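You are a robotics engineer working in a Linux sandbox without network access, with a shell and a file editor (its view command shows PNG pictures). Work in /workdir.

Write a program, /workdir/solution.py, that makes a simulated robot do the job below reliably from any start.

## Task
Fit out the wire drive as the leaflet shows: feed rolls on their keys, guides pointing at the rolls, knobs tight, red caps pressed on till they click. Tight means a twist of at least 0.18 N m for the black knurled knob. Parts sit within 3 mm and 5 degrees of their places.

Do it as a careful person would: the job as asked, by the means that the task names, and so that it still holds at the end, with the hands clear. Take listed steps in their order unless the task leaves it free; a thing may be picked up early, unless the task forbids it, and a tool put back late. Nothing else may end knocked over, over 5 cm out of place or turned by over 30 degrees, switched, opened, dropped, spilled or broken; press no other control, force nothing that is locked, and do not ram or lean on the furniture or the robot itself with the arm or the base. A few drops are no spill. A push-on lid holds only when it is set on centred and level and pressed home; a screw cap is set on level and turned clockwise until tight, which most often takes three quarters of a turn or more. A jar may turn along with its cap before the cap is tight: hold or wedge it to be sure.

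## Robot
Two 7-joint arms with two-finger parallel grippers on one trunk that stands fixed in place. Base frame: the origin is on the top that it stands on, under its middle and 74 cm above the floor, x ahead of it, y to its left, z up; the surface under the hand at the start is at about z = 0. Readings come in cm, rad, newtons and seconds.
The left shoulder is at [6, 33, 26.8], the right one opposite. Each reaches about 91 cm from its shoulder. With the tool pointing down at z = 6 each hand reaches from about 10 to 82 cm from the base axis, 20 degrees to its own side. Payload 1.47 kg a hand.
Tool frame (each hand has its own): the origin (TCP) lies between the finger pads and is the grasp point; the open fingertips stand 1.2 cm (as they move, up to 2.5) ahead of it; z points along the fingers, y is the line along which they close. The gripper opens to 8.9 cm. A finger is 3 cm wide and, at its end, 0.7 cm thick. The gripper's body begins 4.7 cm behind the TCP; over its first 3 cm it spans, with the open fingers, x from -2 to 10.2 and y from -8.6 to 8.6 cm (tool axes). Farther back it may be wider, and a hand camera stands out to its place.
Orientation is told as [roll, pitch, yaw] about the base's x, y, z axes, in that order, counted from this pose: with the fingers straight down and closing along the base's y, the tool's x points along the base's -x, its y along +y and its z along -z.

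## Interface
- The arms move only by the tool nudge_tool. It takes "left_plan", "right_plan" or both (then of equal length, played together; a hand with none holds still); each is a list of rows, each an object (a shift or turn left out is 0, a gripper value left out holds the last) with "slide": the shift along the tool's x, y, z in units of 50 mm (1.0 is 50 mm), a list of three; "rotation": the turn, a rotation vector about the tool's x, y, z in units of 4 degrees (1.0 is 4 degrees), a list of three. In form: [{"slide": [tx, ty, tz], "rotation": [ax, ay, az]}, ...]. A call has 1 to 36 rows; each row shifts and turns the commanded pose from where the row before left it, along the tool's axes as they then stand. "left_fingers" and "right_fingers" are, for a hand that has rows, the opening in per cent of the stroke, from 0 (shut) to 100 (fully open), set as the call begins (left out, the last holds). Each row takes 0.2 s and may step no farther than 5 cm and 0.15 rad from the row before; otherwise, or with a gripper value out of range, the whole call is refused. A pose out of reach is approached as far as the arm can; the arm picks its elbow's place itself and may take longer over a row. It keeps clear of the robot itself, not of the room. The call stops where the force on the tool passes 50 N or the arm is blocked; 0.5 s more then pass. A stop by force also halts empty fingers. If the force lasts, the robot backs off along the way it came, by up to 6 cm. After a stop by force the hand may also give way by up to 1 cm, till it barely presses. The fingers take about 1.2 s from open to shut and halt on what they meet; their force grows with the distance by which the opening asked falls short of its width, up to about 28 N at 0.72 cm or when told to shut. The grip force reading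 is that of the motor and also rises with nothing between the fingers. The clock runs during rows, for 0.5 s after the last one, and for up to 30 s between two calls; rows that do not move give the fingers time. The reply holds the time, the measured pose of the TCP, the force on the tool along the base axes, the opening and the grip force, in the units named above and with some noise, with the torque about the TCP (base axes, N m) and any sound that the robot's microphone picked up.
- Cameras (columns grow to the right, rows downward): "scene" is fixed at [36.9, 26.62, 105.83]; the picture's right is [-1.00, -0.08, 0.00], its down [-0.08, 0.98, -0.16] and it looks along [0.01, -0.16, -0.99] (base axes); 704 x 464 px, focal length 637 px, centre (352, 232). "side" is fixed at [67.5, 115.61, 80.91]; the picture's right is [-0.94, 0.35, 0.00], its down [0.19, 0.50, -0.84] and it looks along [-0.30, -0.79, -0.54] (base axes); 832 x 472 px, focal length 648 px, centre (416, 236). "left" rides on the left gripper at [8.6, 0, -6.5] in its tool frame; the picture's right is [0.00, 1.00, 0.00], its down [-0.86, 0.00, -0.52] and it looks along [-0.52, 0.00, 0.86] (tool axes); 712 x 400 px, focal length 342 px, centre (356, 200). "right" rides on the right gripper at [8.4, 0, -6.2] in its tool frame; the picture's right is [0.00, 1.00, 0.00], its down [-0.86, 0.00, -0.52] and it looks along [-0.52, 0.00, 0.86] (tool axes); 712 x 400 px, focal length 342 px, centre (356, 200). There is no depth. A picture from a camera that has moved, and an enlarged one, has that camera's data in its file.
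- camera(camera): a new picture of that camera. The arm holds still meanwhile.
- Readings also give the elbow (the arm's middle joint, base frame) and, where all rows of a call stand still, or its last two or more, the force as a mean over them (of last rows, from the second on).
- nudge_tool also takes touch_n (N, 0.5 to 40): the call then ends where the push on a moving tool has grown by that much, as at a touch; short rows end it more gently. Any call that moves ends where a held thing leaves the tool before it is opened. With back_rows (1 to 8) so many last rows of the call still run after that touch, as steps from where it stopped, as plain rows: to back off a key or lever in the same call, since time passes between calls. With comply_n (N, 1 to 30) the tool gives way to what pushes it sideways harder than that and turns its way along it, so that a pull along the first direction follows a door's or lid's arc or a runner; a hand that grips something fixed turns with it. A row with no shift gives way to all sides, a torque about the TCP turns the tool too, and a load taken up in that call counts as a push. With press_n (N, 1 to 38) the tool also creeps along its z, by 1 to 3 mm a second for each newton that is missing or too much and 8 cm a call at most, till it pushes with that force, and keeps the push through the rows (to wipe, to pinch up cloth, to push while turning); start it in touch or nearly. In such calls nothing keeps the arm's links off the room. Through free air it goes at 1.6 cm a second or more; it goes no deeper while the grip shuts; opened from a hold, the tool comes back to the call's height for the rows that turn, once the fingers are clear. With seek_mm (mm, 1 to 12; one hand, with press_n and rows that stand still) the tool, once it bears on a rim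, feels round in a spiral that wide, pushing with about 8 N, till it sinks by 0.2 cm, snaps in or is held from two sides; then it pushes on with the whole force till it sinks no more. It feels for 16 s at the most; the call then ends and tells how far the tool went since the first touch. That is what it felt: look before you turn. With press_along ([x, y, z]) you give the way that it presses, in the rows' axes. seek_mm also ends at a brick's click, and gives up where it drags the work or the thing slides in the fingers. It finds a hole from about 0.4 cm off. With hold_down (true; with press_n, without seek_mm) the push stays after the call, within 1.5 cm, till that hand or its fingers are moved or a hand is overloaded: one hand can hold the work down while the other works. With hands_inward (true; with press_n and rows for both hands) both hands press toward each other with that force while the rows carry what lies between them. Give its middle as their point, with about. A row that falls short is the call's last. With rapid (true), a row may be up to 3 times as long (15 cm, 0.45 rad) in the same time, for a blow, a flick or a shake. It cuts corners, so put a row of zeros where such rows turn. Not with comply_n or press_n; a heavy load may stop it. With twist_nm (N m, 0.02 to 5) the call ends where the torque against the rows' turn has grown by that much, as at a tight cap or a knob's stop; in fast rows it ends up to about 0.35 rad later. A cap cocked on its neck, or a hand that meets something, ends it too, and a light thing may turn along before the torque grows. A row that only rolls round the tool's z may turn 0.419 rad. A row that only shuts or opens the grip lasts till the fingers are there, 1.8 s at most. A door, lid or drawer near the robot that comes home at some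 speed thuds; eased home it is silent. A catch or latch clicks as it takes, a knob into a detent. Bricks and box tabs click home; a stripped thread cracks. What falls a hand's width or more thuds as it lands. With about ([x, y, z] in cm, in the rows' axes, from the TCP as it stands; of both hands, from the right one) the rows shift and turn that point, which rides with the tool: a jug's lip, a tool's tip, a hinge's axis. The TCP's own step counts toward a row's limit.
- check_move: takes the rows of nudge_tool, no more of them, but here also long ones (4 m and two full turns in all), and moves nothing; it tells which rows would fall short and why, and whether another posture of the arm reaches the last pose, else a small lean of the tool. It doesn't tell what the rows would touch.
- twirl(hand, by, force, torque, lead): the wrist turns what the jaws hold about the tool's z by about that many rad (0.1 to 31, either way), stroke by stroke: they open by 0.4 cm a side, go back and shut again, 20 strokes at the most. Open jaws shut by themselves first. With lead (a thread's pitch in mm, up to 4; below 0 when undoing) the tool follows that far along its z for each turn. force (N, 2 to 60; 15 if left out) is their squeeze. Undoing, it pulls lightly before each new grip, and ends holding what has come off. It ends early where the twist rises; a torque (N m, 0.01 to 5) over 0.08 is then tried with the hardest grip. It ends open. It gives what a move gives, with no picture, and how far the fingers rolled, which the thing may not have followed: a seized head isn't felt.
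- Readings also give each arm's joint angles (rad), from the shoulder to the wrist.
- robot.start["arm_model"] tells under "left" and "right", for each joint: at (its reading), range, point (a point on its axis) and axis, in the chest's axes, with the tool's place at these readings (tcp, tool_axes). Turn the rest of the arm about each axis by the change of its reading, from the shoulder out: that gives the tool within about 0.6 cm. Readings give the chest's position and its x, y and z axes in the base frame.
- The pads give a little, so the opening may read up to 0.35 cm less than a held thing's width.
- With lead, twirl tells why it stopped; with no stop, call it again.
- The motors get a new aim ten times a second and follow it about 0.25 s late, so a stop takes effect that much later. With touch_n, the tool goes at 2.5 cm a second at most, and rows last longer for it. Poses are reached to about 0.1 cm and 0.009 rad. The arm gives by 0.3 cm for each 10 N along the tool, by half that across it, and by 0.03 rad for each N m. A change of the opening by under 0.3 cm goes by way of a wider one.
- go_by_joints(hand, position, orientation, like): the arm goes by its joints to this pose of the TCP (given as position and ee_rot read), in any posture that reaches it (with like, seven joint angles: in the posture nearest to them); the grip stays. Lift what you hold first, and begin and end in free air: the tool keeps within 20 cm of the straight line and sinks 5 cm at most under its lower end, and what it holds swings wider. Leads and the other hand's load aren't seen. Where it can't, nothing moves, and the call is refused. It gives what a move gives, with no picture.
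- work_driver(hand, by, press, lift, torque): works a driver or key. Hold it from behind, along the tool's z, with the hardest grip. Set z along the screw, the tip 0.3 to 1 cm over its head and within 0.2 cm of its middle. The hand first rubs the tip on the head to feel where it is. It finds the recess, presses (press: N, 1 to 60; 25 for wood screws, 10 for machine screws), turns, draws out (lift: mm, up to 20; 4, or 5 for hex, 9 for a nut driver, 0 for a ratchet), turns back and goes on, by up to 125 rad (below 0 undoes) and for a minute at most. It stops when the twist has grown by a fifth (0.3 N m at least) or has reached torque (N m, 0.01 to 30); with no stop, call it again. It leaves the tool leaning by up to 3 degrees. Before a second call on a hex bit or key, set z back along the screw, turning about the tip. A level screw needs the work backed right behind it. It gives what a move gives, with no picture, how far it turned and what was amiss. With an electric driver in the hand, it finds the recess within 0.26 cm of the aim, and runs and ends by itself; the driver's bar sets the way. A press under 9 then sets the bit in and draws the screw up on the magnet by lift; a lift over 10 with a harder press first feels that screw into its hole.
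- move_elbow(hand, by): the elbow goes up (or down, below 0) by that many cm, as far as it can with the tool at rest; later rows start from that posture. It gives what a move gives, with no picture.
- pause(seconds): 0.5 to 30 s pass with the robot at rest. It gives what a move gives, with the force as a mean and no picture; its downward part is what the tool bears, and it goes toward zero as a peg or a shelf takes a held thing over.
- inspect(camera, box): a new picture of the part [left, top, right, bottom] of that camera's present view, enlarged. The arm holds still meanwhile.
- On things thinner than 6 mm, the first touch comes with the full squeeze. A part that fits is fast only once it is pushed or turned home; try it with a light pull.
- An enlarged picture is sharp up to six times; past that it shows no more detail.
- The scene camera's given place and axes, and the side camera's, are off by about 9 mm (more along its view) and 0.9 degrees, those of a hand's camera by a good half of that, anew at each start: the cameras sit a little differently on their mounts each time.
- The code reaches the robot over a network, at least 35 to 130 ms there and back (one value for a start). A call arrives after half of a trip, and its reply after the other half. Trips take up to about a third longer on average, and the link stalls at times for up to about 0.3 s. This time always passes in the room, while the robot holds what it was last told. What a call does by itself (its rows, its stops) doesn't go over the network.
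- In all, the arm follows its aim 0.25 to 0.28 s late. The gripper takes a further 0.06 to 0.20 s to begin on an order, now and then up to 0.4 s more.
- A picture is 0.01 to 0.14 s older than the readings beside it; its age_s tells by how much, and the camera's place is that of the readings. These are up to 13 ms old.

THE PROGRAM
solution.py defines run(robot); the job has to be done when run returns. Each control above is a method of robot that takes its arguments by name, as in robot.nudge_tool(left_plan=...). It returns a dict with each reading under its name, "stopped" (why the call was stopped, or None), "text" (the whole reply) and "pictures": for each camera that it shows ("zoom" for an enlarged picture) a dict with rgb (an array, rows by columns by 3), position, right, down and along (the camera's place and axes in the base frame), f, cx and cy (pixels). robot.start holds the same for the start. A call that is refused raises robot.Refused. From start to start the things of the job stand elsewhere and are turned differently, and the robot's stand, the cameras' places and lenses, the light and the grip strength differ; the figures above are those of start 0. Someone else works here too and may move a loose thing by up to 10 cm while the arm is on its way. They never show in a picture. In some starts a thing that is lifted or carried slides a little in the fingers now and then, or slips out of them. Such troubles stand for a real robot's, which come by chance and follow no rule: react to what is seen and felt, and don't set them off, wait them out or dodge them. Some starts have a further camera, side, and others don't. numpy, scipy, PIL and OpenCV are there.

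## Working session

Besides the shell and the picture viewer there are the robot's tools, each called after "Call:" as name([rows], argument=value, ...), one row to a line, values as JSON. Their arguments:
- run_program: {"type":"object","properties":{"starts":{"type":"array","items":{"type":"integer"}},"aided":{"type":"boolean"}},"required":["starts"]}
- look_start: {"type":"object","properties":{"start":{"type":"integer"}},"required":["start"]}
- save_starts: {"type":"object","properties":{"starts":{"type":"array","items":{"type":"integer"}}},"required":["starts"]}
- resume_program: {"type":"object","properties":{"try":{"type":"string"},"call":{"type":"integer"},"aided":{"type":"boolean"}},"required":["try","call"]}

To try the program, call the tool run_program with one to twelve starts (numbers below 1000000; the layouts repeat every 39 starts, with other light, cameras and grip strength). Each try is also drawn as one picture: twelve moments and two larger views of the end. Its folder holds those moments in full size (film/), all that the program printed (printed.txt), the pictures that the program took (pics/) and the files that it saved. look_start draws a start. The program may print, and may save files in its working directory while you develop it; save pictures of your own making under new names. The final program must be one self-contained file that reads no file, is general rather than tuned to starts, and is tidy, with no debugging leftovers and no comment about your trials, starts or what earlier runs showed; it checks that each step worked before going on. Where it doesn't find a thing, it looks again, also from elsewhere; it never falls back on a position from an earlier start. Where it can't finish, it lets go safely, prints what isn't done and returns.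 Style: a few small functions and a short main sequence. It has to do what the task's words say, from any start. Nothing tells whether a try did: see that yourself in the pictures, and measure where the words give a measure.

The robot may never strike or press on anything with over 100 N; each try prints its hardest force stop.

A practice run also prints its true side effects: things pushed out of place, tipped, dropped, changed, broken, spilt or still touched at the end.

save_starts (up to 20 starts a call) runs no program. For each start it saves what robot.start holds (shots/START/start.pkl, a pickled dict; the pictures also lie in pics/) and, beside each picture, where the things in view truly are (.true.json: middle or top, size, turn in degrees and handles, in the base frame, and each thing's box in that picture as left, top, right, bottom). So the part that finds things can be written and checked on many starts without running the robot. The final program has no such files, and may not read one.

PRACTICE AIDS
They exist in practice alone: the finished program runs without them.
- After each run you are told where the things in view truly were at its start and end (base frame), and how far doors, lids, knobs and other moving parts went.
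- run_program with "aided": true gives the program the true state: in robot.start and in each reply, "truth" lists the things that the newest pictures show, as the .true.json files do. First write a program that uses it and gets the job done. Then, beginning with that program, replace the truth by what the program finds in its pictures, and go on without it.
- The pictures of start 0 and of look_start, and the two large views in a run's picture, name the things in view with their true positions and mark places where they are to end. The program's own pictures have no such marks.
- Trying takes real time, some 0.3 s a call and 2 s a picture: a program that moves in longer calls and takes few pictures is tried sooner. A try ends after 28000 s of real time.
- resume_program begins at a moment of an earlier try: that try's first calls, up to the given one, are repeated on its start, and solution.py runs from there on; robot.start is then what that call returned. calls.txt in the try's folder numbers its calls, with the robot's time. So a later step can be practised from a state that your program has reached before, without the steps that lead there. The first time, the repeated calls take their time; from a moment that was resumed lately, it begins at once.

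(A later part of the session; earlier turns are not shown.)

```bash
cd /workdir; cat src/h_find.py src/i_grasp.py tmp/ex5.py tmp/dev.py
```

```text
# ---------------------------------------------------------------- finding the parts

def patches(view, solids, near, within):
    """Tone and place of each patch on the table that may be a part."""
    ground = view.onto(view.pixels(), 1.0)
    free = ~view.blocked(solids, 0.8) & (norm(ground[..., :2] - near[:2], axis=-1) < within)
    tones, cm = view.tones.copy(), view.scale(view.onto(view.centre, 0))
    blue = cv2.GaussianBlur(view.shade[..., 2] - view.shade[..., 0], (0, 0), 0.15 * cm)
    table = free * tones[TABLE] + 1e-3
    blue -= cv2.GaussianBlur(blue * table, (0, 0), 2 * cm) / cv2.GaussianBlur(table, (0, 0), 2 * cm)
    tones[GREY] = (blue > 0.06) * (tones[GREY] + tones[TABLE])
    for tone in range(TABLE):
        labels, count = ndimage.label(ndimage.binary_opening((tones[tone] > 0.5) & free, iterations=1 + int(cm / 12)))
        for label, window in enumerate(ndimage.find_objects(labels), 1):
            points = ground[window][labels[window] == label]
            middle = points.mean(0)
            if 0.6 < len(points) / view.scale(middle) ** 2 < 45:
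                yield tone, middle, np.sqrt(np.linalg.eigvalsh(np.cov(points[:, :2].T))[1])


def examine(view, kind, poses, doubt, solids):
    """The part of this kind that best fits the picture, within doubt of one of the poses."""
    middle = Part(kind, poses[0]).middle
    small = view.patch(middle, doubt + (6 if kind is BRIDGE else 4), 9)
    solids = [solid for solid in solids + view.blockers
              if hidden([solid], view.eye, middle + grid(span(4, 1), span(4, 1), [0.6])).any()]
    view = View(view.shade, view.T, view.f, view.centre, view.table, solids)
    small.blockers = solids
    T, score = match(small, kind.shape, poses, grid(span(doubt, 0.15), span(doubt, 0.15), [0]), (), 0.35)
    if score < 0.35:
        return Part(kind, T), Fit(T), score, 0
    fit = refine(view, kind.shape, T, (0.5, 0.5, 0, 0, 0, 0 if abs(T[2, 2]) > 0.9 and kind.twins > 2 else 0.2))
    faces = kind.shape.seen(fit.pose, view.eye, solids)[1]
    u, v = np.clip(small.project(apply(fit.pose, kind.shape.spots[faces])) + 0.5, 0, small.size - 1).astype(int).T
    tone = small.tones[kind.shape.tones[faces], v, u].sum() / (faces.sum() + 1)
    return Part(kind, fit.pose), fit, score, tone


def find_keyway(view, T):
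    """A feed roll's pose, turned so that x points to its keyway, and how clearly the picture shows that."""
    angles = circle(360)
    ring = np.array([apply(T @ pose(rz=angle), grid((0.86, 0.9, 0.94), [0], [1.19])) for angle in angles])
    shade = view.at(view.project(ring)).mean((1, 2))
    notch = ndimage.uniform_filter1d(shade, 22, mode="wrap")
    flanks = [np.roll(ndimage.uniform_filter1d(shade, 10, mode="wrap"), shift) - notch for shift in (20, -20)]
    score = ndimage.gaussian_filter1d(np.sqrt((flanks[0] * flanks[1]).clip(0)), 2, mode="wrap")
    best = score.argmax()
    rival = np.roll(score, -best)[40:-40].max()
    return T @ pose(rz=angles[best]), score[best] / (rival + 0.01)


# ---------------------------------------------------------------- planning a transfer

PLAY = 0.6  # how much wider than a part the fingers open round it
LIFT, DROP = 1.3, 4.5  # how far the hand goes straight up or down where it takes a part, and where it leaves it
TILTS = [0] + [side * tilt for tilt in (0.25, 0.52, 0.79, 1.05, 1.3, pi / 2, 2.1, 2.36) for side in (1, -1)]


@dataclass
class Transfer:
    """A hand's way of taking a part to a goal: the tool's pose in the part's frame, and the postures at both ends."""
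    hand: Hand
    grasp: np.ndarray
    width: float
    goal: np.ndarray
    pick: np.ndarray
    place: np.ndarray


def on_drive(T):
    return T[2, 3] > PLATE - 2


def grasps(kind):
    """Cost, width and tool poses of each way to hold the part, the plainest first."""
    ways = []
    for (rank, (pinch, width)), tilt, aside in product(enumerate(kind.pinches), TILTS, (0, 0.6, -0.6, 1.1, -1.1)):
        tool = pinch @ pose(ry=tilt) @ DOWN @ pose(aside, 0, 0.45 - fingertip(width))
        ways.append((0.8 * rank + 4 * abs(tilt) + 1.5 * abs(aside), width,
                     np.array([pose(rz=spin) for spin in circle(kind.spins)]) @ tool))
    return sorted(ways, key=lambda way: way[0])


def backed_off(tool, rise, length=6.0):
    """The tool so far on its way out from the work: straight up by rise, then back along itself."""
    return pose(z=min(rise, length)) @ tool @ pose(z=min(0, rise - length))


def crowding(solids, tools, rise, width):
    """The cost of having the hand so near other things on its way out from each of the tool poses."""
    cost, fingers = np.full(len(tools), np.inf), finger_balls(width + PLAY)
    free = (np.abs(tools[:, 2, 1]) < 0.1) & (gap([TABLE_TOP], tools, hand_balls(width)) > 0.12)
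    if free.any():
        way = np.array([backed_off(tools[free], rise, length) for length in (0, 0.3, 0.6, 1, 1.5, 2, 3, 4.5, 6)])
        room = np.minimum(gap(solids[1:], way, fingers), gap(solids, way, BODY) - 0.3).min(0)
        cost[free] = np.where(room > 0.08, 3 * np.maximum(0, 0.8 - room), np.inf)
    return cost


def plan_transfer(bench, hand, part, goals):
    """The best way for the hand to take the part straight to one of the goals, or None."""
    kind, solids, best, lowest = part.kind, bench.solids(hand, part), None, np.inf
    poses, rises = [part.pose, *goals], [LIFT] + [DROP] * len(goals)
    unfit = np.where(np.subtract.outer(range(kind.spins), range(kind.spins)) % (kind.spins // kind.twins), np.inf, 0)

    def totals(costs):
        return costs[0][:, None] + costs[1:, None] + unfit

    for plainness, width, tools in grasps(kind)[:1 if kind is KNOB and on_drive(goals[0]) else None]:
        if plainness > lowest - 1.5:
            break
        costs, postures = np.full((len(poses), kind.spins), np.inf), np.zeros((len(poses), kind.spins, 7))
        for cost, T, rise in zip(costs, poses, rises):
            if T is part.pose or np.isfinite(costs[0]).any():
                cost[:] = crowding(solids + hand.column + placed(kind.solids[1:], T), T @ tools, rise, width)
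        for cost, q, T, rise in zip(costs, postures, poses, rises):
            free = np.isfinite(cost)
            if free.any() and np.isfinite(totals(costs)).any():
                effort, q[free] = postures_for(hand, solids, T @ tools[free], backed_off(T @ tools[free], rise))
                cost[free] += effort
        total = plainness + totals(costs)
        n, i, k = np.unravel_index(total.argmin(), total.shape)
        if total.min() < lowest:
            lowest = total.min()
            best = Transfer(hand, tools[i], width, goals[n] @ tools[k] @ inv(tools[i]), postures[0, i], postures[n + 1, k])
    return best


def free_spot(bench, hand):
    """A place on the table with room all round, within easy reach of the hand and of the drive's hand."""
    points = apply(bench.drive, grid(span(32, 2), span(16, 2), [-PLATE]))
    room = distance(bench.solids(hand)[1:] + hand.column, points[:, None] + [(0, 0, 1), (0, 0, 10)], 15)
    reach = [np.abs(norm(points - arm.foot[:3, 3], axis=1) - 40) for arm in (hand, bench.hands[0])]
    return points[np.argmax(np.minimum(room, (8, 15)).sum(1) - 0.2 * np.max(reach, 0))]


def detours(bench, hand, part):
    """Poses at a free spot from which the part is easier to take: upright ones first, then lying ones."""
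    spot = free_spot(bench, hand)
    turns = circle(4) + bench.chance.random() * pi / 2
    return [[pose(*spot, rz=turn) @ rest for rest in rests for turn in turns[:1 if part.kind.twins > 2 and not lying else 4]]
            for lying, rests in enumerate((part.kind.rests[:1], part.kind.rests[1:3]))]


NAMES={'silver feed roll':FEED_ROLL,'black pressure roll':PRESSURE_ROLL,'green inlet guide':INLET,'white double guide':MIDDLE,'brass outlet guide':OUTLET,'black knurled knob':KNOB,'yellow bridge':BRIDGE,'red axle cap':CAP}
def part_of(t,side=1):
    k=NAMES[t['name']]; rest=k.rests[0] if t['tilt']<10 else k.rests[side]
    c={INLET:(.4,0,1.8),OUTLET:(1,0,1.8)}.get(k,inv(k.solids[0][0])[:3,3])
    T=pose(rz=np.radians(t['yaw']))@rest
    return Part(k,pose(*(np.array(t['centre'])-apply(T,c)))@T)
def true_near(kind,T):
    c=[t for t in STATE['truth'] or [] if NAMES.get(t['name']) is kind]
    if c:
        t=min(c,key=lambda t:norm(t['centre']-T[:3,3])); return [t[k] for k in('centre','yaw','tilt')]
def held_fit(bench,hand,kind,grasp):
    T=hand.tool@inv(grasp); v=hand.look(Part(kind,T).middle,3.0)
    f=refine(v,kind.shape,T,(.3,.1,.3,.02,.1,.05),axes=hand.tool)
    note('held',f.support,f.count,inv(hand.tool)@f.pose@grasp,'true',true_near(kind,T),'exp',Part(kind,T).middle)
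    LOG[-1].update(kind=kind.name,grasp=grasp)
def run(robot):
    b=Bench(robot)
    b.drive=find_drive(b)
    b.hands.sort(key=lambda h:apart(h.foot,b.drive))
    h,o=b.hands
    b.park(o)
    sights=calibrate(b,h)
    b.keys=[find_key(sights,T) for T in SHAFTS]; note('keys',np.degrees(b.keys),h.drive)
    b.drive=h.drive
    b.look()
    tr={tuple(t['centre']):t for t in robot.start['truth']+STATE['truth']}.values()
    b.loose=[part_of(t) for t in tr if t['name']!='leaflet']
    T=[t for t in tr if t['name']=='leaflet'][0]
    b.leaflet=pose(*T['centre'][:2],rz=np.radians(T['yaw']))@pose(y=-9.65)
    for n,(kind,seat) in enumerate(JOB):
        note('=====',n,kind.name)
        goal=h.drive@seat@pose(rz=b.keys[n] if n<2 else 0)
        p=[p for p in b.loose if p.kind is kind][0]
        t=plan_transfer(b,h,p,[goal])
        h.grip(t.width+PLAY); b.travel(h,t.pick); h.nudge([{}],h.aim)
        with_table(b,h.look())
        v=h.look(p.middle,6 if kind is BRIDGE else 3.5); LOG[-1].update(kind=kind.name,guess=p.pose)
        f=refine(v,kind.shape,p.pose,(.5,.5,0,0,0,0 if kind.spins>2 else .1),b.solids(h,p)[1:],reaches=(.3,.2,.1,.06,.05))
        note('close',f.support,f.count,f.pose,'true',p.pose,true_near(kind,p.pose))
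        if kind is FEED_ROLL: note('keyway',*find_keyway(v,f.pose))
        p.pose=f.pose
        tool=p.pose@t.grasp
        h.move(backed_off(tool,LIFT,LIFT))
        h.move(tool,.3,touch_n=4)
        note('at grasp',inv(tool)@h.tool)
        h.grip(0)
        d=(inv(tool)@h.tool)[:3,3]; grasp=t.grasp@pose(d[0],0,d[2])
        held_fit(b,h,kind,grasp)
        b.loose.remove(p)
        h.move(backed_off(tool,LIFT,LIFT),.5); h.move(backed_off(tool,LIFT))
        b.travel(h,t.place,np.c_[apply(inv(t.grasp),kind.shape.spots[::4]),np.full(50,.1)])
        tool=t.goal@grasp
        h.move(pose(z=3.5)@tool)
        note('above',inv(t.goal)@h.tool@inv(grasp))
        held_fit(b,h,kind,grasp)
        h.glide(pose(z=-.15)@tool,.15,touch_n=5)
        note('down',inv(t.goal)@h.tool@inv(grasp))
        height=h.tool[2,3]-tool[2,3]
        if kind is KNOB:
            for i in range(5):
                if h.call('twirl',hand=h.name,by=31,force=25,torque=.26,lead=1.0): break
            note('twirled',inv(t.goal)@h.tool@inv(grasp))
        elif kind is CAP:
            h.nudge([{}]*10,press_n=25,seek_mm=3); note('pressed',inv(t.goal)@h.tool@inv(grasp)); held_fit(b,h,kind,grasp)
        elif height>.15:
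            held_fit(b,h,kind,grasp)
            h.nudge([{}]*2,press_n=10,seek_mm=3,press_along=(-h.tool[2,:3]).tolist())
            note('sought',inv(t.goal)@h.tool@inv(grasp))
        h.grip(t.width+PLAY)
        h.move(backed_off(h.tool,DROP,DROP),.7)
        v=h.look(Part(kind,t.goal).middle,6 if kind is BRIDGE else 3.5); LOG[-1].update(kind=kind.name,guess=t.goal)
        f=refine(v,kind.shape,t.goal,(.05,.05,.5,0,0,0),b.solids(h)[1:])
        note('seated',f.support,f.count,inv(t.goal)@f.pose,true_near(kind,t.goal),Part(kind,t.goal).middle)
        b.fitted.append(Part(kind,t.goal))
    b.park(h)

# ---- development wrapper
import pickle, time, traceback
np.set_printoptions(precision=3, suppress=True, linewidth=170)
LOG = []
STATE = {}
def six(T): return np.r_[T[:3,3],np.degrees(Rotation.from_matrix(T[:3,:3]).as_euler('xyz'))]
def note(*a):
    t = STATE['spy'].trace; t.write('    # ' + ' '.join(str(six(x)) if getattr(x, 'shape', 0) == (4, 4) else f'{x:.3f}' if isinstance(x, (float, np.floating)) else str(x) for x in a).replace('np.float64', '') + '\n'); t.flush()
_look = Camera.look
def _logged(self, T, point=None, half=3.0):
    import sys
    v = _look(self, T, point, half); b = STATE.get('bench')
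    fr = sys._getframe(1); fr = fr.f_back if fr.f_code.co_name == 'look' else fr
    h = next((h for h in b.hands if h.name == self.name), None) if b else None
    LOG.append(dict(k=len(LOG), cam=self.name, tag=fr.f_code.co_name, T=v.T, f=v.f, centre=v.centre, point=point, tool=h and h.tool, opening=h and h.opening,
        drive=b and b.drive, leaflet=b and b.leaflet, arms=b and [a.solids() for a in b.hands], truth=STATE.get('truth'),
        loose=b and [(p.kind.name, p.pose) for p in b.loose], fitted=b and [(p.kind.name, p.pose) for p in b.fitted]))
    STATE['k'] = len(LOG) - 1
    return v
Camera.look = _logged
_init = Bench.__init__
def _binit(self, robot):
    _init(self, robot); STATE['bench'] = self
Bench.__init__ = _binit
class Spy:
    def __init__(s, r): s.r, s.start, s.Refused = r, r.start, r.Refused; s.n = 0; STATE['truth'] = r.start.get('truth'); STATE['spy'] = s; s.trace = open('trace.txt', 'w')
    def __getattr__(s, k):
        def f(**a):
            out = getattr(s.r, k)(**a); s.n += 1
            if k in ('camera', 'inspect'): STATE['truth'] = out.get('truth')
            h = a.get('hand') or ('left' if 'left_plan' in a else 'right')
            s.trace.write(f"{s.n} {k} {({x: y for x, y in a.items() if 'plan' not in x and x not in ('like', 'position', 'orientation')})} " + (f"pic {len(LOG)}" if k in ('camera', 'inspect') else ' '.join(str(out.get(x)) for x in ('time', h + '_position', h + '_ee_rot', h + '_force', h + '_wrist_torque', h + '_width', 'stopped'))
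                + ' ' + str({x: y for x, y in out.items() if x not in ('text', 'pictures', 'truth', 'time', 'stopped') and not x.startswith(('left_', 'right_', 'chest')) and 'joints allow' not in x})) + '\n'); s.trace.flush()
            if k == 'twirl' or 'seek_mm' in a: s.trace.write('      ' + repr([l for l in out['text'].split('\n') if not l.startswith(('left', 'right', 'chest', 'time'))]) + '\n')
            return out
        return f
_run = run
def run(robot):
    t = time.process_time()
    try: _run(Spy(robot))
    except Exception as e: print(repr(e), [f"{x.name}:{x.lineno}" for x in traceback.extract_tb(e.__traceback__)])
    finally:
        pickle.dump(LOG, open('log.pkl', 'wb')); print('cpu', round(time.process_time() - t), 'pictures', len(LOG), 'calls', STATE['spy'].n)
```

```bash
cd /workdir; grep -n "=====" runs/013_start0/trace.txt; awk '/===== 9/,0' runs/013_start0/trace.txt | cut -c1-330
```

```text
34:    # ===== 0 feed roll
63:    # ===== 1 feed roll
92:    # ===== 2 pressure roll
120:    # ===== 3 pressure roll
152:    # ===== 4 green guide
185:    # ===== 5 white guide
213:    # ===== 6 brass guide
245:    # ===== 7 knob
287:    # ===== 8 knob
322:    # ===== 9 bridge
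360:    # ===== 10 cap
393:    # ===== 11 cap
    # ===== 9 bridge
227 nudge_tool {'left_fingers': 26.96629213483146} 653.2 [29.1, 15.57, 17.79] [-0.013, -0.005, 0.387] [-0.1, -0.2, 0.5] [0.01, 0.0, 0.0] 2.37 None {}
228 go_by_joints {'hand': 'left'} 655.2 [33.35, 2.26, 27.14] [-0.52, 0.583, 0.826] [0.0, 0.4, -0.7] [0.0, -0.01, 0.01] 2.37 None {}
229 go_by_joints {'hand': 'left'} 656.8 [44.43, 6.57, 31.29] [-0.314, 1.042, 1.798] [0.5, -0.2, -0.3] [-0.04, 0.02, 0.0] 2.37 None {}
230 go_by_joints {'hand': 'left'} 658.5 [42.82, 19.38, 23.19] [0.252, 0.719, 3.072] [0.0, 0.2, 0.2] [0.0, 0.01, 0.01] 2.37 None {}
231 go_by_joints {'hand': 'left'} 660.1 [23.54, 25.05, 19.05] [0.0, 0.002, -2.718] [-0.8, -0.2, -0.1] [0.0, 0.0, -0.02] 2.37 None {}
232 go_by_joints {'hand': 'left'} 661.3 [23.51, 25.03, 8.81] [0.0, 0.002, -2.719] [0.2, 0.5, -0.8] [-0.01, 0.01, 0.01] 2.37 None {}
233 nudge_tool {} 662.1 [23.56, 25.01, 8.8] [0.002, 0.002, -2.719] [0.0, -0.5, 0.9] [0.02, 0.0, -0.01] 2.37 None {}
234 camera {'camera': 'left'} pic 57
235 inspect {'camera': 'left', 'box': [130, 6, 577, 257]} pic 58
    # close 0.993 151 [  26.61    26.418    0.       0.       0.    -155.884] true [  26.6   26.4    0.     0.     0.  -156. ] [[26.6, 26.4, 0.5], -156.0, 0]
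236 nudge_tool {} 663.9 [23.6, 25.0, 4.1] [0.002, 0.002, -2.719] [-0.6, 0.1, -0.9] [-0.01, 0.0, -0.01] 2.37 None {}
237 nudge_tool {'touch_n': 4} 665.6 [23.59, 25.03, 2.77] [0.002, 0.002, -2.719] [0.2, 0.2, 0.4] [-0.02, 0.03, 0.01] 2.37 None {}
    # at grasp [ 0.027  0.033 -0.01  -0.115  0.115 -0.096]
238 nudge_tool {'left_fingers': 0.0} 666.8 [23.59, 25.04, 2.77] [0.002, 0.003, -2.721] [0.8, -0.4, 0.3] [0.02, -0.06, 0.0] 1.78 None {}
239 inspect {'camera': 'left', 'box': [193, 105, 519, 288]} pic 59
    # held 1.000 76 [-0.003 -0.011  0.072 -0.024  0.9    0.02 ] true [[26.6, 26.4, 0.5], -156.0, 0] exp [26.628 26.394  0.51 ]
240 nudge_tool {} 668.3 [23.59, 25.0, 4.01] [0.002, 0.002, -2.721] [0.1, 0.2, -0.8] [0.01, -0.01, 0.01] 1.78 None {}
241 nudge_tool {} 669.7 [23.62, 25.0, 8.74] [0.002, 0.002, -2.721] [0.1, -0.8, -0.2] [0.01, 0.01, 0.02] 1.78 None {}
242 go_by_joints {'hand': 'left'} 671.0 [23.62, 24.98, 18.99] [0.002, 0.002, -2.721] [0.5, 0.4, -0.2] [0.0, 0.04, 0.0] 1.78 None {}
243 go_by_joints {'hand': 'left'} 672.6 [43.81, 19.73, 23.7] [0.31, 0.689, -3.08] [-0.7, 1.1, -1.1] [0.01, -0.01, -0.01] 1.78 None {}
    # gliding instead [ 1.283 -0.536 -0.628  2.562  1.212 -0.063 -1.631] [  48.693    9.238   31.74  -169.631  -59.981  -59.572]
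244 nudge_tool {'touch_n': 15} 675.3 [46.79, 17.33, 26.19] [0.293, 0.841, 3.032] [0.3, 1.1, 0.8] [-0.02, 0.01, 0.03] 1.78 None {}
245 nudge_tool {'touch_n': 15} 677.7 [48.53, 14.65, 28.72] [0.21, 0.963, 2.798] [0.0, 0.5, 0.0] [-0.01, 0.04, 0.01] 1.78 None {}
246 nudge_tool {'touch_n': 15} 679.8 [49.12, 11.8, 30.47] [0.044, 1.039, 2.478] [0.1, -0.1, -1.1] [0.0, 0.01, -0.06] 1.78 None {}
247 nudge_tool {'touch_n': 15} 681.8 [48.73, 9.2, 31.61] [-0.178, 1.049, 2.105] [-0.6, -0.5, 0.0] [0.0, 0.0, 0.0] 1.78 None {}
248 go_by_joints {'hand': 'left'} 683.5 [41.72, 4.8, 27.44] [-0.454, 0.606, 1.166] [-0.4, -0.5, 0.2] [0.03, 0.01, 0.01] 1.78 None {}
249 go_by_joints {'hand': 'left'} 685.1 [36.62, 17.69, 18.05] [-0.004, 0.0, 0.785] [-0.2, -0.3, -0.6] [-0.05, -0.02, 0.02] 1.78 None {}
250 nudge_tool {} 686.2 [36.54, 17.71, 15.72] [0.002, -0.002, 0.785] [-0.4, 1.2, -0.3] [0.02, -0.02, -0.02] 1.78 None {}
    # above [ 0.036  0.069  3.663  0.115 -0.115  0.088]
251 inspect {'camera': 'left', 'box': [193, 105, 519, 288]} pic 60
    # held 0.974 76 [ 0.022 -0.006  0.041 -0.011 -0.242  0.075] true [[34.2, 15.4, 13.4], 45.0, 0] exp [34.192 15.37  13.443]
252 nudge_tool {'touch_n': 5} 692.2 [36.56, 17.59, 12.05] [0.002, 0.0, 0.785] [-1.1, -0.2, 0.8] [0.0, -0.01, -0.01] 1.78 stopped in row 26 (left hand): the force on the tool changed by as much as was asked; the commanded pose now lies on the row's line, as far along as the tool got {'stopped in row 26 (left hand)': "the force on
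    # down [-0.04  -0.03   0.     0.115  0.     0.088]
253 nudge_tool {'left_fingers': 26.96629213483146} 693.2 [36.58, 17.56, 12.06] [0.002, 0.0, 0.784] [0.3, -0.1, -0.8] [0.01, -0.01, 0.02] 2.31 None {}
254 nudge_tool {} 695.4 [36.59, 17.65, 16.62] [0.002, 0.0, 0.786] [-0.1, -0.5, 0.3] [0.01, 0.01, 0.01] 2.34 None {}
255 inspect {'camera': 'left', 'box': [113, 7, 597, 279]} pic 61
    # seated 0.969 127 [-0.025 -0.015 -0.086  0.     0.     0.   ] [[34.2, 15.3, 9.8], 45.0, 0] [34.215 15.297  9.78 ]
    # ===== 10 cap
256 nudge_tool {'left_fingers': 26.96629213483146} 696.9 [36.58, 17.65, 16.6] [0.002, 0.0, 0.786] [-0.7, -0.6, -0.5] [-0.02, -0.01, -0.02] 2.34 None {}
257 go_by_joints {'hand': 'left'} 697.9 [36.69, 17.67, 19.68] [0.0, 0.0, 0.786] [0.8, 0.0, -0.4] [0.02, -0.01, 0.01] 2.34 None {}
258 go_by_joints {'hand': 'left'} 699.4 [13.19, -0.7, 8.89] [-0.002, -0.005, 0.747] [0.5, 0.0, 0.6] [-0.01, 0.04, 0.02] 2.34 None {}
259 nudge_tool {} 700.2 [13.22, -0.7, 8.89] [-0.003, -0.002, 0.747] [-0.5, -0.8, 0.2] [-0.01, -0.02, 0.01] 2.34 None {}
260 camera {'camera': 'left'} pic 62
261 inspect {'camera': 'left', 'box': [237, 127, 475, 261]} pic 63
    # close 0.986 69 [  13.197   -0.751    0.05     0.       0.    -137.   ] true [  13.2    -0.7     0.05    0.      0.   -137.  ] [[13.2, -0.7, 0.8], -137.0, 0]
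262 nudge_tool {} 701.9 [13.19, -0.76, 4.26] [-0.002, -0.002, 0.747] [0.4, 0.9, -0.2] [-0.01, 0.03, 0.01] 2.34 None {}
263 nudge_tool {'touch_n': 4} 703.7 [13.19, -0.74, 2.93] [-0.002, -0.002, 0.747] [-0.2, -0.2, 0.3] [0.02, 0.0, 0.02] 2.34 None {}
    # at grasp [-0.003  0.013 -0.02   0.115 -0.115  0.2  ]
264 nudge_tool {'left_fingers': 0.0} 704.9 [13.19, -0.74, 2.93] [-0.003, -0.002, 0.747] [-0.9, -0.5, 0.6] [0.02, 0.0, -0.03] 1.8 None {}
265 inspect {'camera': 'left', 'box': [214, 194, 500, 355]} pic 64
    # held 0.985 66 [-0.147 -0.008  0.152 -0.16   1.851  0.083] true [[13.2, -0.7, 0.8], -137.0, 0] exp [13.195 -0.744  0.8  ]
266 nudge_tool {} 706.4 [13.21, -0.72, 4.28] [-0.002, -0.002, 0.747] [0.3, 0.3, 1.1] [0.0, -0.03, 0.0] 1.8 None {}
267 nudge_tool {} 707.8 [13.13, -0.69, 8.87] [-0.003, -0.002, 0.747] [0.0, 0.9, 0.1] [0.0, 0.02, -0.03] 1.8 None {}
268 go_by_joints {'hand': 'left'} 709.2 [13.06, -0.71, 19.06] [-0.002, -0.002, 0.747] [-1.1, -0.3, -0.6] [0.0, -0.01, 0.01] 1.8 None {}
269 go_by_joints {'hand': 'left'} 710.9 [36.63, 17.7, 19.17] [0.0, 0.0, 1.829] [-0.2, 0.8, 1.0] [0.03, 0.0, -0.01] 1.8 None {}
270 nudge_tool {} 712.1 [36.63, 17.63, 16.69] [0.0, 0.0, 1.828] [0.0, -0.4, 0.1] [0.01, 0.01, -0.01] 1.8 None {}
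    # above [ 0.069 -0.011  3.53   0.     0.    -0.153]
271 inspect {'camera': 'left', 'box': [214, 194, 500, 355]} pic 65
    # held 0.955 66 [-0.09  -0.025  0.144 -0.462  0.534 -0.039] true [[36.6, 17.6, 14.5], -75.0, 0] exp [36.631 17.627 14.56 ]
272 nudge_tool {'touch_n': 5} 717.8 [36.6, 17.69, 13.38] [0.0, 0.0, 1.828] [0.2, 0.5, 1.6] [0.0, -0.04, -0.01] 1.8 stopped in row 24 (left hand): the force on the tool changed by as much as was asked; the commanded pose now lies on the row's line, as far along as the tool got {'stopped in row 24 (left hand)': "the force on the t
    # down [ 0.003 -0.025  0.22   0.     0.    -0.153]
273 nudge_tool {'press_n': 25, 'seek_mm': 3} 722.7 [36.64, 17.63, 12.83] [0.004, -0.005, 1.831] [0.0, -0.8, 0.4] [0.03, -0.03, -0.02] 1.75 stopped in row 10 (left hand): it sank and bears again, or is held from two sides; the commanded pose is now the measured one {'the left tool went since the first touch': [-0.01, -0.01, -0.53
      ['the left tool went since the first touch: [-0.01, -0.01, -0.53]', 'heard: snap', 'stopped in row 10 (left hand): it sank and bears again, or is held from two sides; the commanded pose is now the measured one']
    # pressed [ 0.057 -0.013 -0.33  -0.229  0.286  0.019]
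274 inspect {'camera': 'left', 'box': [214, 194, 500, 355]} pic 66
    # held 0.870 69 [ 0.082  0.022  0.01   0.199 -5.922  0.011] true [[36.6, 17.7, 11.1], -75.0, 0] exp [36.63  17.635 10.7  ]
275 nudge_tool {'left_fingers': 26.96629213483146} 724.0 [36.65, 17.63, 12.83] [0.004, -0.005, 1.831] [-0.3, 0.5, -0.7] [0.02, 0.01, 0.0] 2.4 None {}
276 nudge_tool {} 726.2 [36.61, 17.65, 17.35] [0.004, -0.005, 1.831] [-0.3, 0.5, 1.1] [-0.04, 0.0, 0.02] 2.4 None {}
277 inspect {'camera': 'left', 'box': [224, 140, 485, 286]} pic 67
    # seated 0.971 69 [-0.007  0.003  0.059  0.     0.    -0.   ] [[36.6, 17.7, 11.1], -75.0, 0] [36.624 17.697 11.03 ]
    # ===== 11 cap
278 nudge_tool {'left_fingers': 26.96629213483146} 730.0 [36.61, 17.65, 17.33] [0.004, -0.005, 1.831] [-0.3, 0.3, 0.3] [0.0, 0.01, 0.03] 2.4 None {}
279 go_by_joints {'hand': 'left'} 732.8 [17.74, -17.99, 8.85] [0.002, -0.25, 2.983] [0.2, 0.3, 0.0] [-0.01, 0.0, -0.02] 2.4 None {}
280 nudge_tool {} 733.6 [17.79, -17.98, 8.84] [0.003, -0.25, 2.983] [-0.7, -0.1, -0.5] [0.02, 0.02, -0.01] 2.4 None {}
281 camera {'camera': 'left'} pic 68
282 inspect {'camera': 'left', 'box': [232, 110, 477, 248]} pic 69
    # close 1.000 68 [  16.704  -17.821    0.05     0.       0.    -129.   ] true [  16.7   -17.8     0.05    0.      0.   -129.  ] [[16.7, -17.8, 0.8], -129.0, 0]
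283 nudge_tool {} 735.3 [16.6, -17.88, 4.35] [0.002, -0.251, 2.983] [0.3, -0.9, 0.5] [-0.02, 0.02, -0.02] 2.4 None {}
284 nudge_tool {'touch_n': 4} 737.1 [16.62, -17.91, 3.03] [0.003, -0.251, 2.983] [0.1, 0.4, 0.4] [0.02, 0.0, -0.02] 2.4 None {}
    # at grasp [-0.007  0.101 -0.035 -0.15  -0.057  0.084]
285 nudge_tool {'left_fingers': 0.0} 738.5 [16.63, -17.91, 3.04] [0.002, -0.251, 2.983] [0.6, -0.9, -0.3] [0.02, 0.0, -0.04] 1.78 None {}
286 inspect {'camera': 'left', 'box': [210, 180, 503, 344]} pic 70
    # held 0.952 62 [-0.081 -0.019  0.125 -0.285  0.585  0.592] true [[16.6, -17.9, 0.8], -129.0, 0] exp [ 16.686 -17.923   0.8  ]
287 nudge_tool {} 740.0 [16.52, -17.83, 4.3] [0.002, -0.251, 2.983] [-1.0, -0.1, -0.9] [-0.01, 0.02, -0.03] 1.78 None {}
288 nudge_tool {} 741.3 [17.78, -17.98, 8.99] [0.002, -0.251, 2.983] [-0.1, 0.4, 0.3] [0.01, -0.02, -0.02] 1.78 None {}
289 go_by_joints {'hand': 'left'} 743.6 [32.02, 12.64, 19.16] [0.0, -0.255, 2.093] [0.8, 0.4, 0.3] [0.0, -0.02, 0.03] 1.78 None {}
290 nudge_tool {} 744.8 [31.69, 12.89, 16.86] [0.0, -0.255, 2.093] [0.5, 0.3, -0.1] [0.02, 0.04, 0.01] 1.78 None {}
    # above [ 0.094  0.047  3.59  -0.248 -0.143  0.031]
291 inspect {'camera': 'left', 'box': [210, 180, 503, 344]} pic 71
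    # held 0.984 62 [-0.119 -0.011  0.163 -0.151  0.987  0.484] true [[31.7, 12.9, 14.6], 180.0, 0] exp [31.714 12.848 14.62 ]
292 nudge_tool {'touch_n': 5} 750.4 [31.85, 12.88, 13.5] [0.0, -0.255, 2.093] [0.1, -0.6, -0.5] [-0.01, 0.01, 0.03] 1.78 stopped in row 24 (left hand): the force on the tool changed by as much as was asked; the commanded pose now lies on the row's line, as far along as the tool got {'stopped in row 24 (left hand)': "the force on
    # down [-0.066  0.056  0.23  -0.248 -0.143  0.031]
293 nudge_tool {'press_n': 25, 'seek_mm': 3} 753.1 [31.81, 12.94, 13.1] [0.005, -0.234, 2.089] [-0.3, -0.1, -1.2] [0.01, -0.01, 0.02] 1.78 stopped in row 10 (left hand): it sank and bears again, or is held from two sides; the commanded pose is now the measured one {'the left tool went since the first touch': [-0.07, 0.07, -0.37]
      ['the left tool went since the first touch: [-0.07, 0.07, -0.37]', 'stopped in row 10 (left hand): it sank and bears again, or is held from two sides; the commanded pose is now the measured one']
    # pressed [-0.044  0.058 -0.169  0.933  0.217 -0.128]
294 inspect {'camera': 'left', 'box': [210, 180, 503, 344]} pic 72
    # held 0.909 66 [  0.633  -0.007  -0.368  -0.226 -15.012   0.007] true [[31.8, 12.9, 11.1], 180.0, 0] exp [31.848 12.852 10.861]
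295 nudge_tool {'left_fingers': 26.96629213483146} 754.2 [31.81, 12.94, 13.09] [0.005, -0.234, 2.089] [-0.2, 0.1, -0.3] [0.0, -0.01, 0.03] 2.41 None {'heard': 'snap'}
296 nudge_tool {} 756.4 [31.84, 12.89, 17.57] [0.005, -0.234, 2.089] [-0.1, 0.3, 0.4] [-0.01, -0.02, 0.0] 2.41 None {}
297 inspect {'camera': 'left', 'box': [219, 108, 491, 261]} pic 73
    # seated 1.000 56 [ 0.021 -0.03  -0.047  0.     0.    -0.   ] [[31.8, 12.9, 11.1], 179.0, 0] [31.806 12.898 11.03 ]
298 go_by_joints {'hand': 'left'} 759.6 [38.48, 36.04, 22.27] [-0.016, -0.18, 2.95] [-0.4, -0.2, -0.3] [-0.03, 0.0, -0.01] 2.41 None {}
299 go_by_joints {'hand': 'left'} 761.4 [26.87, 56.85, 27.08] [-0.022, -0.121, -2.478] [-0.8, 0.1, -0.3] [-0.01, 0.04, 0.05] 2.41 None {}
300 go_by_joints {'hand': 'left'} 763.7 [5.06, 63.2, 31.65] [-0.017, -0.056, -1.634] [0.5, -0.2, -0.1] [-0.02, -0.05, 0.02] 2.41 None {}
301 go_by_joints {'hand': 'left'} 765.3 [-13.74, 52.76, 36.06] [0.002, 0.001, -0.782] [-0.2, 0.0, -0.3] [0.01, 0.02, 0.01] 2.41 None {}
302 nudge_tool {} 766.9 [-13.82, 52.79, 36.03] [-0.002, 0.0, -0.784] [-0.2, -0.5, 0.4] [-0.01, 0.01, 0.01] 2.41 None {}
```

```bash
cd /workdir; cat runs/013_start4/trace.txt | cut -c1-260; cat runs/013_start4/printed.txt | head -20; echo; tail -22 runs/013_start7/trace.txt | cut -c1-300; echo; awk '/===== 8/,/===== 9/' runs/013_start3/trace.txt | cut -c1-260
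```

```text
1 camera {'camera': 'scene'} pic 0
2 inspect {'camera': 'scene', 'box': [226, 160, 431, 296]} pic 1
    # drive 0.942
3 go_by_joints {'hand': 'right'} 18.8 [25.86, -3.88, 62.36] [-0.127, -0.246, 0.353] [0.4, 0.2, -1.0] [0.03, 0.02, 0.0] 8.86 None {}
    # gliding instead [ 0.137 -0.057  1.496  0.018 -0.774  3.037 -2.713] [  10.506  -27.95    66.948  179.392    8.25  -155.346]
4 nudge_tool {'touch_n': 15} 22.8 [21.74, -9.45, 66.33] [-0.127, -0.265, 0.379] [0.2, -0.1, 0.3] [0.0, -0.01, -0.01] 8.86 None {}
5 nudge_tool {'touch_n': 15} 26.7 [18.14, -16.15, 68.13] [-0.11, -0.26, 0.384] [-1.1, 0.1, 0.9] [0.03, -0.01, 0.02] 8.86 None {}
6 nudge_tool {'touch_n': 15} 30.3 [14.19, -22.02, 68.33] [-0.058, -0.218, 0.401] [-0.7, -0.7, -0.6] [0.01, 0.03, 0.0] 8.86 None {}
7 nudge_tool {'touch_n': 15} 33.9 [10.5, -27.91, 67.13] [0.01, -0.149, 0.429] [-1.6, 0.2, 0.2] [0.01, -0.01, 0.0] 8.86 None {}
    # Trying another way: the right arm did not arrive (None)
    # gliding instead [ 0.413 -0.473  0.173  0.851 -0.536  2.858 -2.868] [   8.598  -36.332   65.841 -165.425    3.386  167.817]
8 nudge_tool {'touch_n': 15} 37.0 [11.06, -30.19, 66.62] [-0.052, -0.12, 0.279] [-0.3, 0.2, -0.4] [0.0, -0.01, 0.04] 8.86 None {}
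9 nudge_tool {'touch_n': 15} 38.7 [10.87, -32.52, 66.25] [-0.124, -0.096, 0.119] [-0.2, 0.0, -0.4] [-0.02, 0.01, 0.01] 8.86 None {}
10 nudge_tool {'touch_n': 15} 40.6 [9.99, -34.41, 66.03] [-0.189, -0.077, -0.047] [0.4, 0.4, 0.4] [0.02, 0.0, -0.02] 8.86 None {}
11 nudge_tool {'touch_n': 15} 41.5 [9.93, -34.47, 66.02] [-0.189, -0.077, -0.047] [0.8, -0.1, 0.0] [0.0, -0.02, 0.0] 8.86 None {'right hand out of reach, approached as far as the arm can': "row 1 (row 1: the arm would meet the robot's body; short by 1.0 cm and
    # Trying another way: the right hand did not arrive (None)
    # gliding instead [ 0.004 -0.401  0.014  0.56  -0.266  2.943 -2.759] [   5.382  -36.03    66.568 -178.472    3.428  144.1  ]
12 nudge_tool {'touch_n': 15} 43.6 [9.04, -35.45, 66.04] [-0.15, -0.059, -0.192] [0.5, -0.1, 0.9] [0.03, 0.02, -0.02] 8.86 None {}
13 nudge_tool {'touch_n': 15} 44.8 [8.16, -36.04, 66.12] [-0.117, -0.049, -0.311] [-0.3, -0.5, -0.3] [0.0, -0.01, -0.03] 8.86 None {}
14 nudge_tool {'touch_n': 15} 45.6 [7.81, -36.14, 66.26] [-0.105, -0.054, -0.351] [-0.6, -0.7, -0.3] [-0.01, -0.05, -0.01] 8.86 None {'right hand out of reach, approached as far as the arm can': "row 1 (row 1: the arm would meet the robot's body; short by 0.4 
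    # Trying another way: the right hand did not arrive (None)
Failed('there is no room to park the right arm') ['run:1181', 'run:1086', 'park:798']
cpu 19 pictures 2 calls 14

201 nudge_tool {'right_fingers': 35.955056179775276} 311.5 [29.52, -16.45, 17.35] [0.0, 0.001, -1.574] [0.3, -0.3, 0.5] [-0.01, -0.01, 0.0] 3.17 None {}
202 go_by_joints {'hand': 'right'} 313.3 [44.27, -20.91, 24.67] [-0.217, 0.785, -2.64] [-0.3, 0.2, 0.1] [-0.01, 0.05, -0.03] 3.17 None {}
203 go_by_joints {'hand': 'right'} 315.1 [39.34, -47.47, 19.21] [-0.566, 0.632, 2.154] [0.6, 0.5, 0.4] [-0.04, 0.03, -0.02] 3.17 None {}
204 go_by_joints {'hand': 'right'} 316.8 [12.97, -43.23, 9.89] [-0.002, 0.002, 1.344] [-0.4, -0.3, -1.0] [-0.03, 0.01, 0.02] 3.17 None {}
205 nudge_tool {} 317.7 [13.0, -43.26, 9.9] [0.001, 0.002, 1.346] [0.6, 0.6, -0.4] [0.03, 0.01, -0.03] 3.17 None {}
206 camera {'camera': 'right'} pic 54
207 inspect {'camera': 'right', 'box': [224, 132, 464, 266]} pic 55
    # close 0.747 83 [ 12.968 -43.322   0.      0.      0.    -88.   ] true [ 13.  -43.3   0.    0.    0.  -88. ] [[13.0, -43.3, 1.3], -88.0, 0]
208 nudge_tool {} 319.5 [12.94, -43.35, 5.18] [0.001, 0.002, 1.346] [-0.6, 0.7, 0.6] [-0.02, 0.0, 0.03] 3.17 None {}
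209 nudge_tool {'touch_n': 4} 321.4 [12.98, -43.25, 3.91] [0.002, 0.002, 1.347] [-0.2, 0.2, -0.9] [0.02, -0.05, 0.01] 3.17 None {}
    # at grasp [-0.073  0.004 -0.015 -0.115  0.115 -0.177]
210 nudge_tool {'right_fingers': 0.0} 322.6 [12.98, -43.25, 3.91] [0.0, 0.002, 1.345] [0.9, -0.4, 0.4] [0.0, -0.02, 0.01] 2.53 None {}
211 inspect {'camera': 'right', 'box': [197, 200, 485, 362]} pic 56
    # held 0.785 79 [-0.148 -0.005  0.13  -0.241  0.927 -0.031] true [[13.0, -43.3, 1.3], -88.0, 0] exp [ 12.962 -43.326   1.3  ]
212 nudge_tool {} 324.2 [12.94, -43.3, 5.17] [0.002, 0.002, 1.345] [-0.1, -0.4, -0.5] [0.01, 0.01, 0.0] 2.53 None {}
213 nudge_tool {} 325.6 [13.05, -43.36, 9.79] [0.002, 0.002, 1.345] [-0.5, 0.0, -0.1] [0.01, 0.03, -0.02] 2.53 None {}
214 go_by_joints {'hand': 'right'} 327.5 [39.11, -48.35, 20.2] [-0.614, 0.663, 2.142] [-0.3, 0.4, 0.4] [0.01, -0.03, 0.0] 2.53 None {}
    # gliding instead [ 0.308 -0.748 -0.234  2.835  0.85   0.455 -1.239] [  43.624  -24.774   26.775 -173.568  -49.667   34.162]
215 nudge_tool {'touch_n': 15} 331.5 [43.5, -43.42, 24.0] [-0.623, 0.817, 2.43] [-0.8, -0.2, -1.3] [0.01, 0.0, -0.01] 2.53 None {}
216 nudge_tool {'touch_n': 15} 335.2 [45.86, -37.13, 26.41] [-0.52, 0.918, 2.815] [0.3, 0.4, -0.6] [0.0, 0.02, -0.03] 2.53 None {}
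217 nudge_tool {'touch_n': 15} 338.7 [45.65, -30.5, 27.41] [-0.321, 0.947, -3.0] [-0.3, 0.2, -1.2] [-0.05, 0.0, 0.01] 2.53 None {}
218 nudge_tool {'touch_n': 15} 342.0 [43.59, -24.71, 26.79] [-0.117, 0.866, -2.55] [0.0, 0.1, 0.1] [0.0, 0.01, -0.02] 2.53 None {}

    # ===== 8 knob
202 nudge_tool {'right_fingers': 35.955056179775276} 460.3 [29.17, -15.59, 17.62] [-0.012, -0.008, 2.981] [-0.4, -0.3, -1.1] [0.02, 0.0, -0.05] 3.23 None {}
203 go_by_joints {'hand': 'right'} 462.9 [54.03, -42.46, 9.87] [0.0, 0.0, 2.344] [0.7, 0.5, 0.6] [0.0, 0.01, -0.01] 3.23 None {}
204 nudge_tool {} 464.5 [54.03, -42.45, 9.87] [0.0, 0.0, 2.344] [0.1, -0.1, -0.7] [0.03, -0.03, -0.01] 3.23 None {}
205 camera {'camera': 'right'} pic 50
206 inspect {'camera': 'right', 'box': [233, 108, 495, 256]} pic 51
    # close 0.723 83 [  54.029  -42.493    0.       0.       0.    -151.   ] true [  54.   -42.5    0.     0.     0.  -151. ] [[54.0, -42.5, 1.3], -151.0, 0]
207 nudge_tool {} 466.2 [54.02, -42.47, 5.19] [0.0, 0.0, 2.344] [-0.7, -0.4, -0.3] [-0.03, 0.01, 0.01] 3.23 None {}
208 nudge_tool {'touch_n': 4} 468.0 [54.07, -42.36, 3.86] [0.0, 0.0, 2.344] [0.2, -1.0, -0.1] [-0.01, 0.0, -0.01] 3.23 None {}
    # at grasp [-0.067 -0.122  0.035 -0.     0.    -0.301]
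209 nudge_tool {'right_fingers': 0.0} 469.4 [54.07, -42.36, 3.87] [0.0, 0.0, 2.339] [0.3, 0.3, 0.0] [0.0, -0.01, 0.0] 0.0 None {}
210 inspect {'camera': 'right', 'box': [203, 179, 531, 363]} pic 52
    # held 0.000 0 [-0.  0.  0. -0.  0. -0.] true [[46.7, -47.6, 1.3], -146.0, 0] exp [ 54.117 -42.408   1.3  ]
211 nudge_tool {} 470.9 [54.08, -42.49, 5.15] [0.0, 0.0, 2.339] [-0.2, -0.2, 0.5] [0.02, -0.03, -0.01] 0.0 None {}
212 nudge_tool {} 472.3 [53.89, -42.49, 9.92] [0.0, 0.0, 2.339] [-0.1, 0.1, 1.0] [0.01, -0.02, -0.01] 0.0 None {}
213 go_by_joints {'hand': 'right'} 474.2 [33.93, -20.32, 19.16] [0.002, 0.002, 2.358] [-0.7, -0.5, -0.6] [0.01, 0.01, 0.02] 0.0 None {}
214 nudge_tool {} 475.4 [34.0, -20.34, 16.62] [0.003, 0.0, 2.358] [0.3, 0.2, -0.2] [0.0, 0.01, 0.0] 0.0 None {}
    # above [-0.07   0.065  3.47   0.044 -0.166  0.115]
215 inspect {'camera': 'right', 'box': [203, 179, 531, 363]} pic 53
    # held 0.296 27 [ 0.011  0.251  0.196 -0.084 -3.561  0.632] true [[29.1, -15.6, 10.6], 53.0, 0] exp [ 34.042 -20.393  14.05 ]
216 nudge_tool {'touch_n': 5} 481.3 [33.97, -20.34, 12.91] [0.003, 0.0, 2.358] [0.3, -0.2, 0.9] [0.0, 0.03, -0.01] 0.0 None {}
    # down [-0.044  0.05  -0.24   0.044 -0.166  0.115]
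217 twirl {'hand': 'right', 'by': 31, 'force': 25, 'torque': 0.26, 'lead': 1.0} 483.4 [33.96, -20.34, 12.91] [0.003, 0.0, 2.358] [0.1, -0.1, 0.0] [0.01, 0.01, 0.02] 0.0 the jaws are shut, and hold nothing {'fingers rolled': 0.0, 'strokes': 0}
      ['fingers rolled: 0.0', 'strokes: 0', 'stopped: the jaws are shut, and hold nothing']
    # twirled [-0.035  0.045 -0.24   0.044 -0.166  0.115]
218 nudge_tool {'right_fingers': 35.955056179775276} 484.8 [33.96, -20.34, 12.91] [0.003, 0.0, 2.358] [-0.6, -0.3, -0.2] [0.01, 0.01, 0.01] 3.22 None {}
219 nudge_tool {} 487.0 [34.02, -20.37, 17.31] [0.002, 0.0, 2.358] [0.7, 0.8, 0.4] [0.05, -0.02, 0.01] 3.22 None {}
220 inspect {'camera': 'right', 'box': [220, 123, 510, 286]} pic 54
    # seated 0.354 82 [-0.014  0.028  0.098  0.     0.     0.   ] [[29.1, -15.6, 10.6], 53.0, 0] [ 33.947 -20.375  10.58 ]
    # ===== 9 bridge
```

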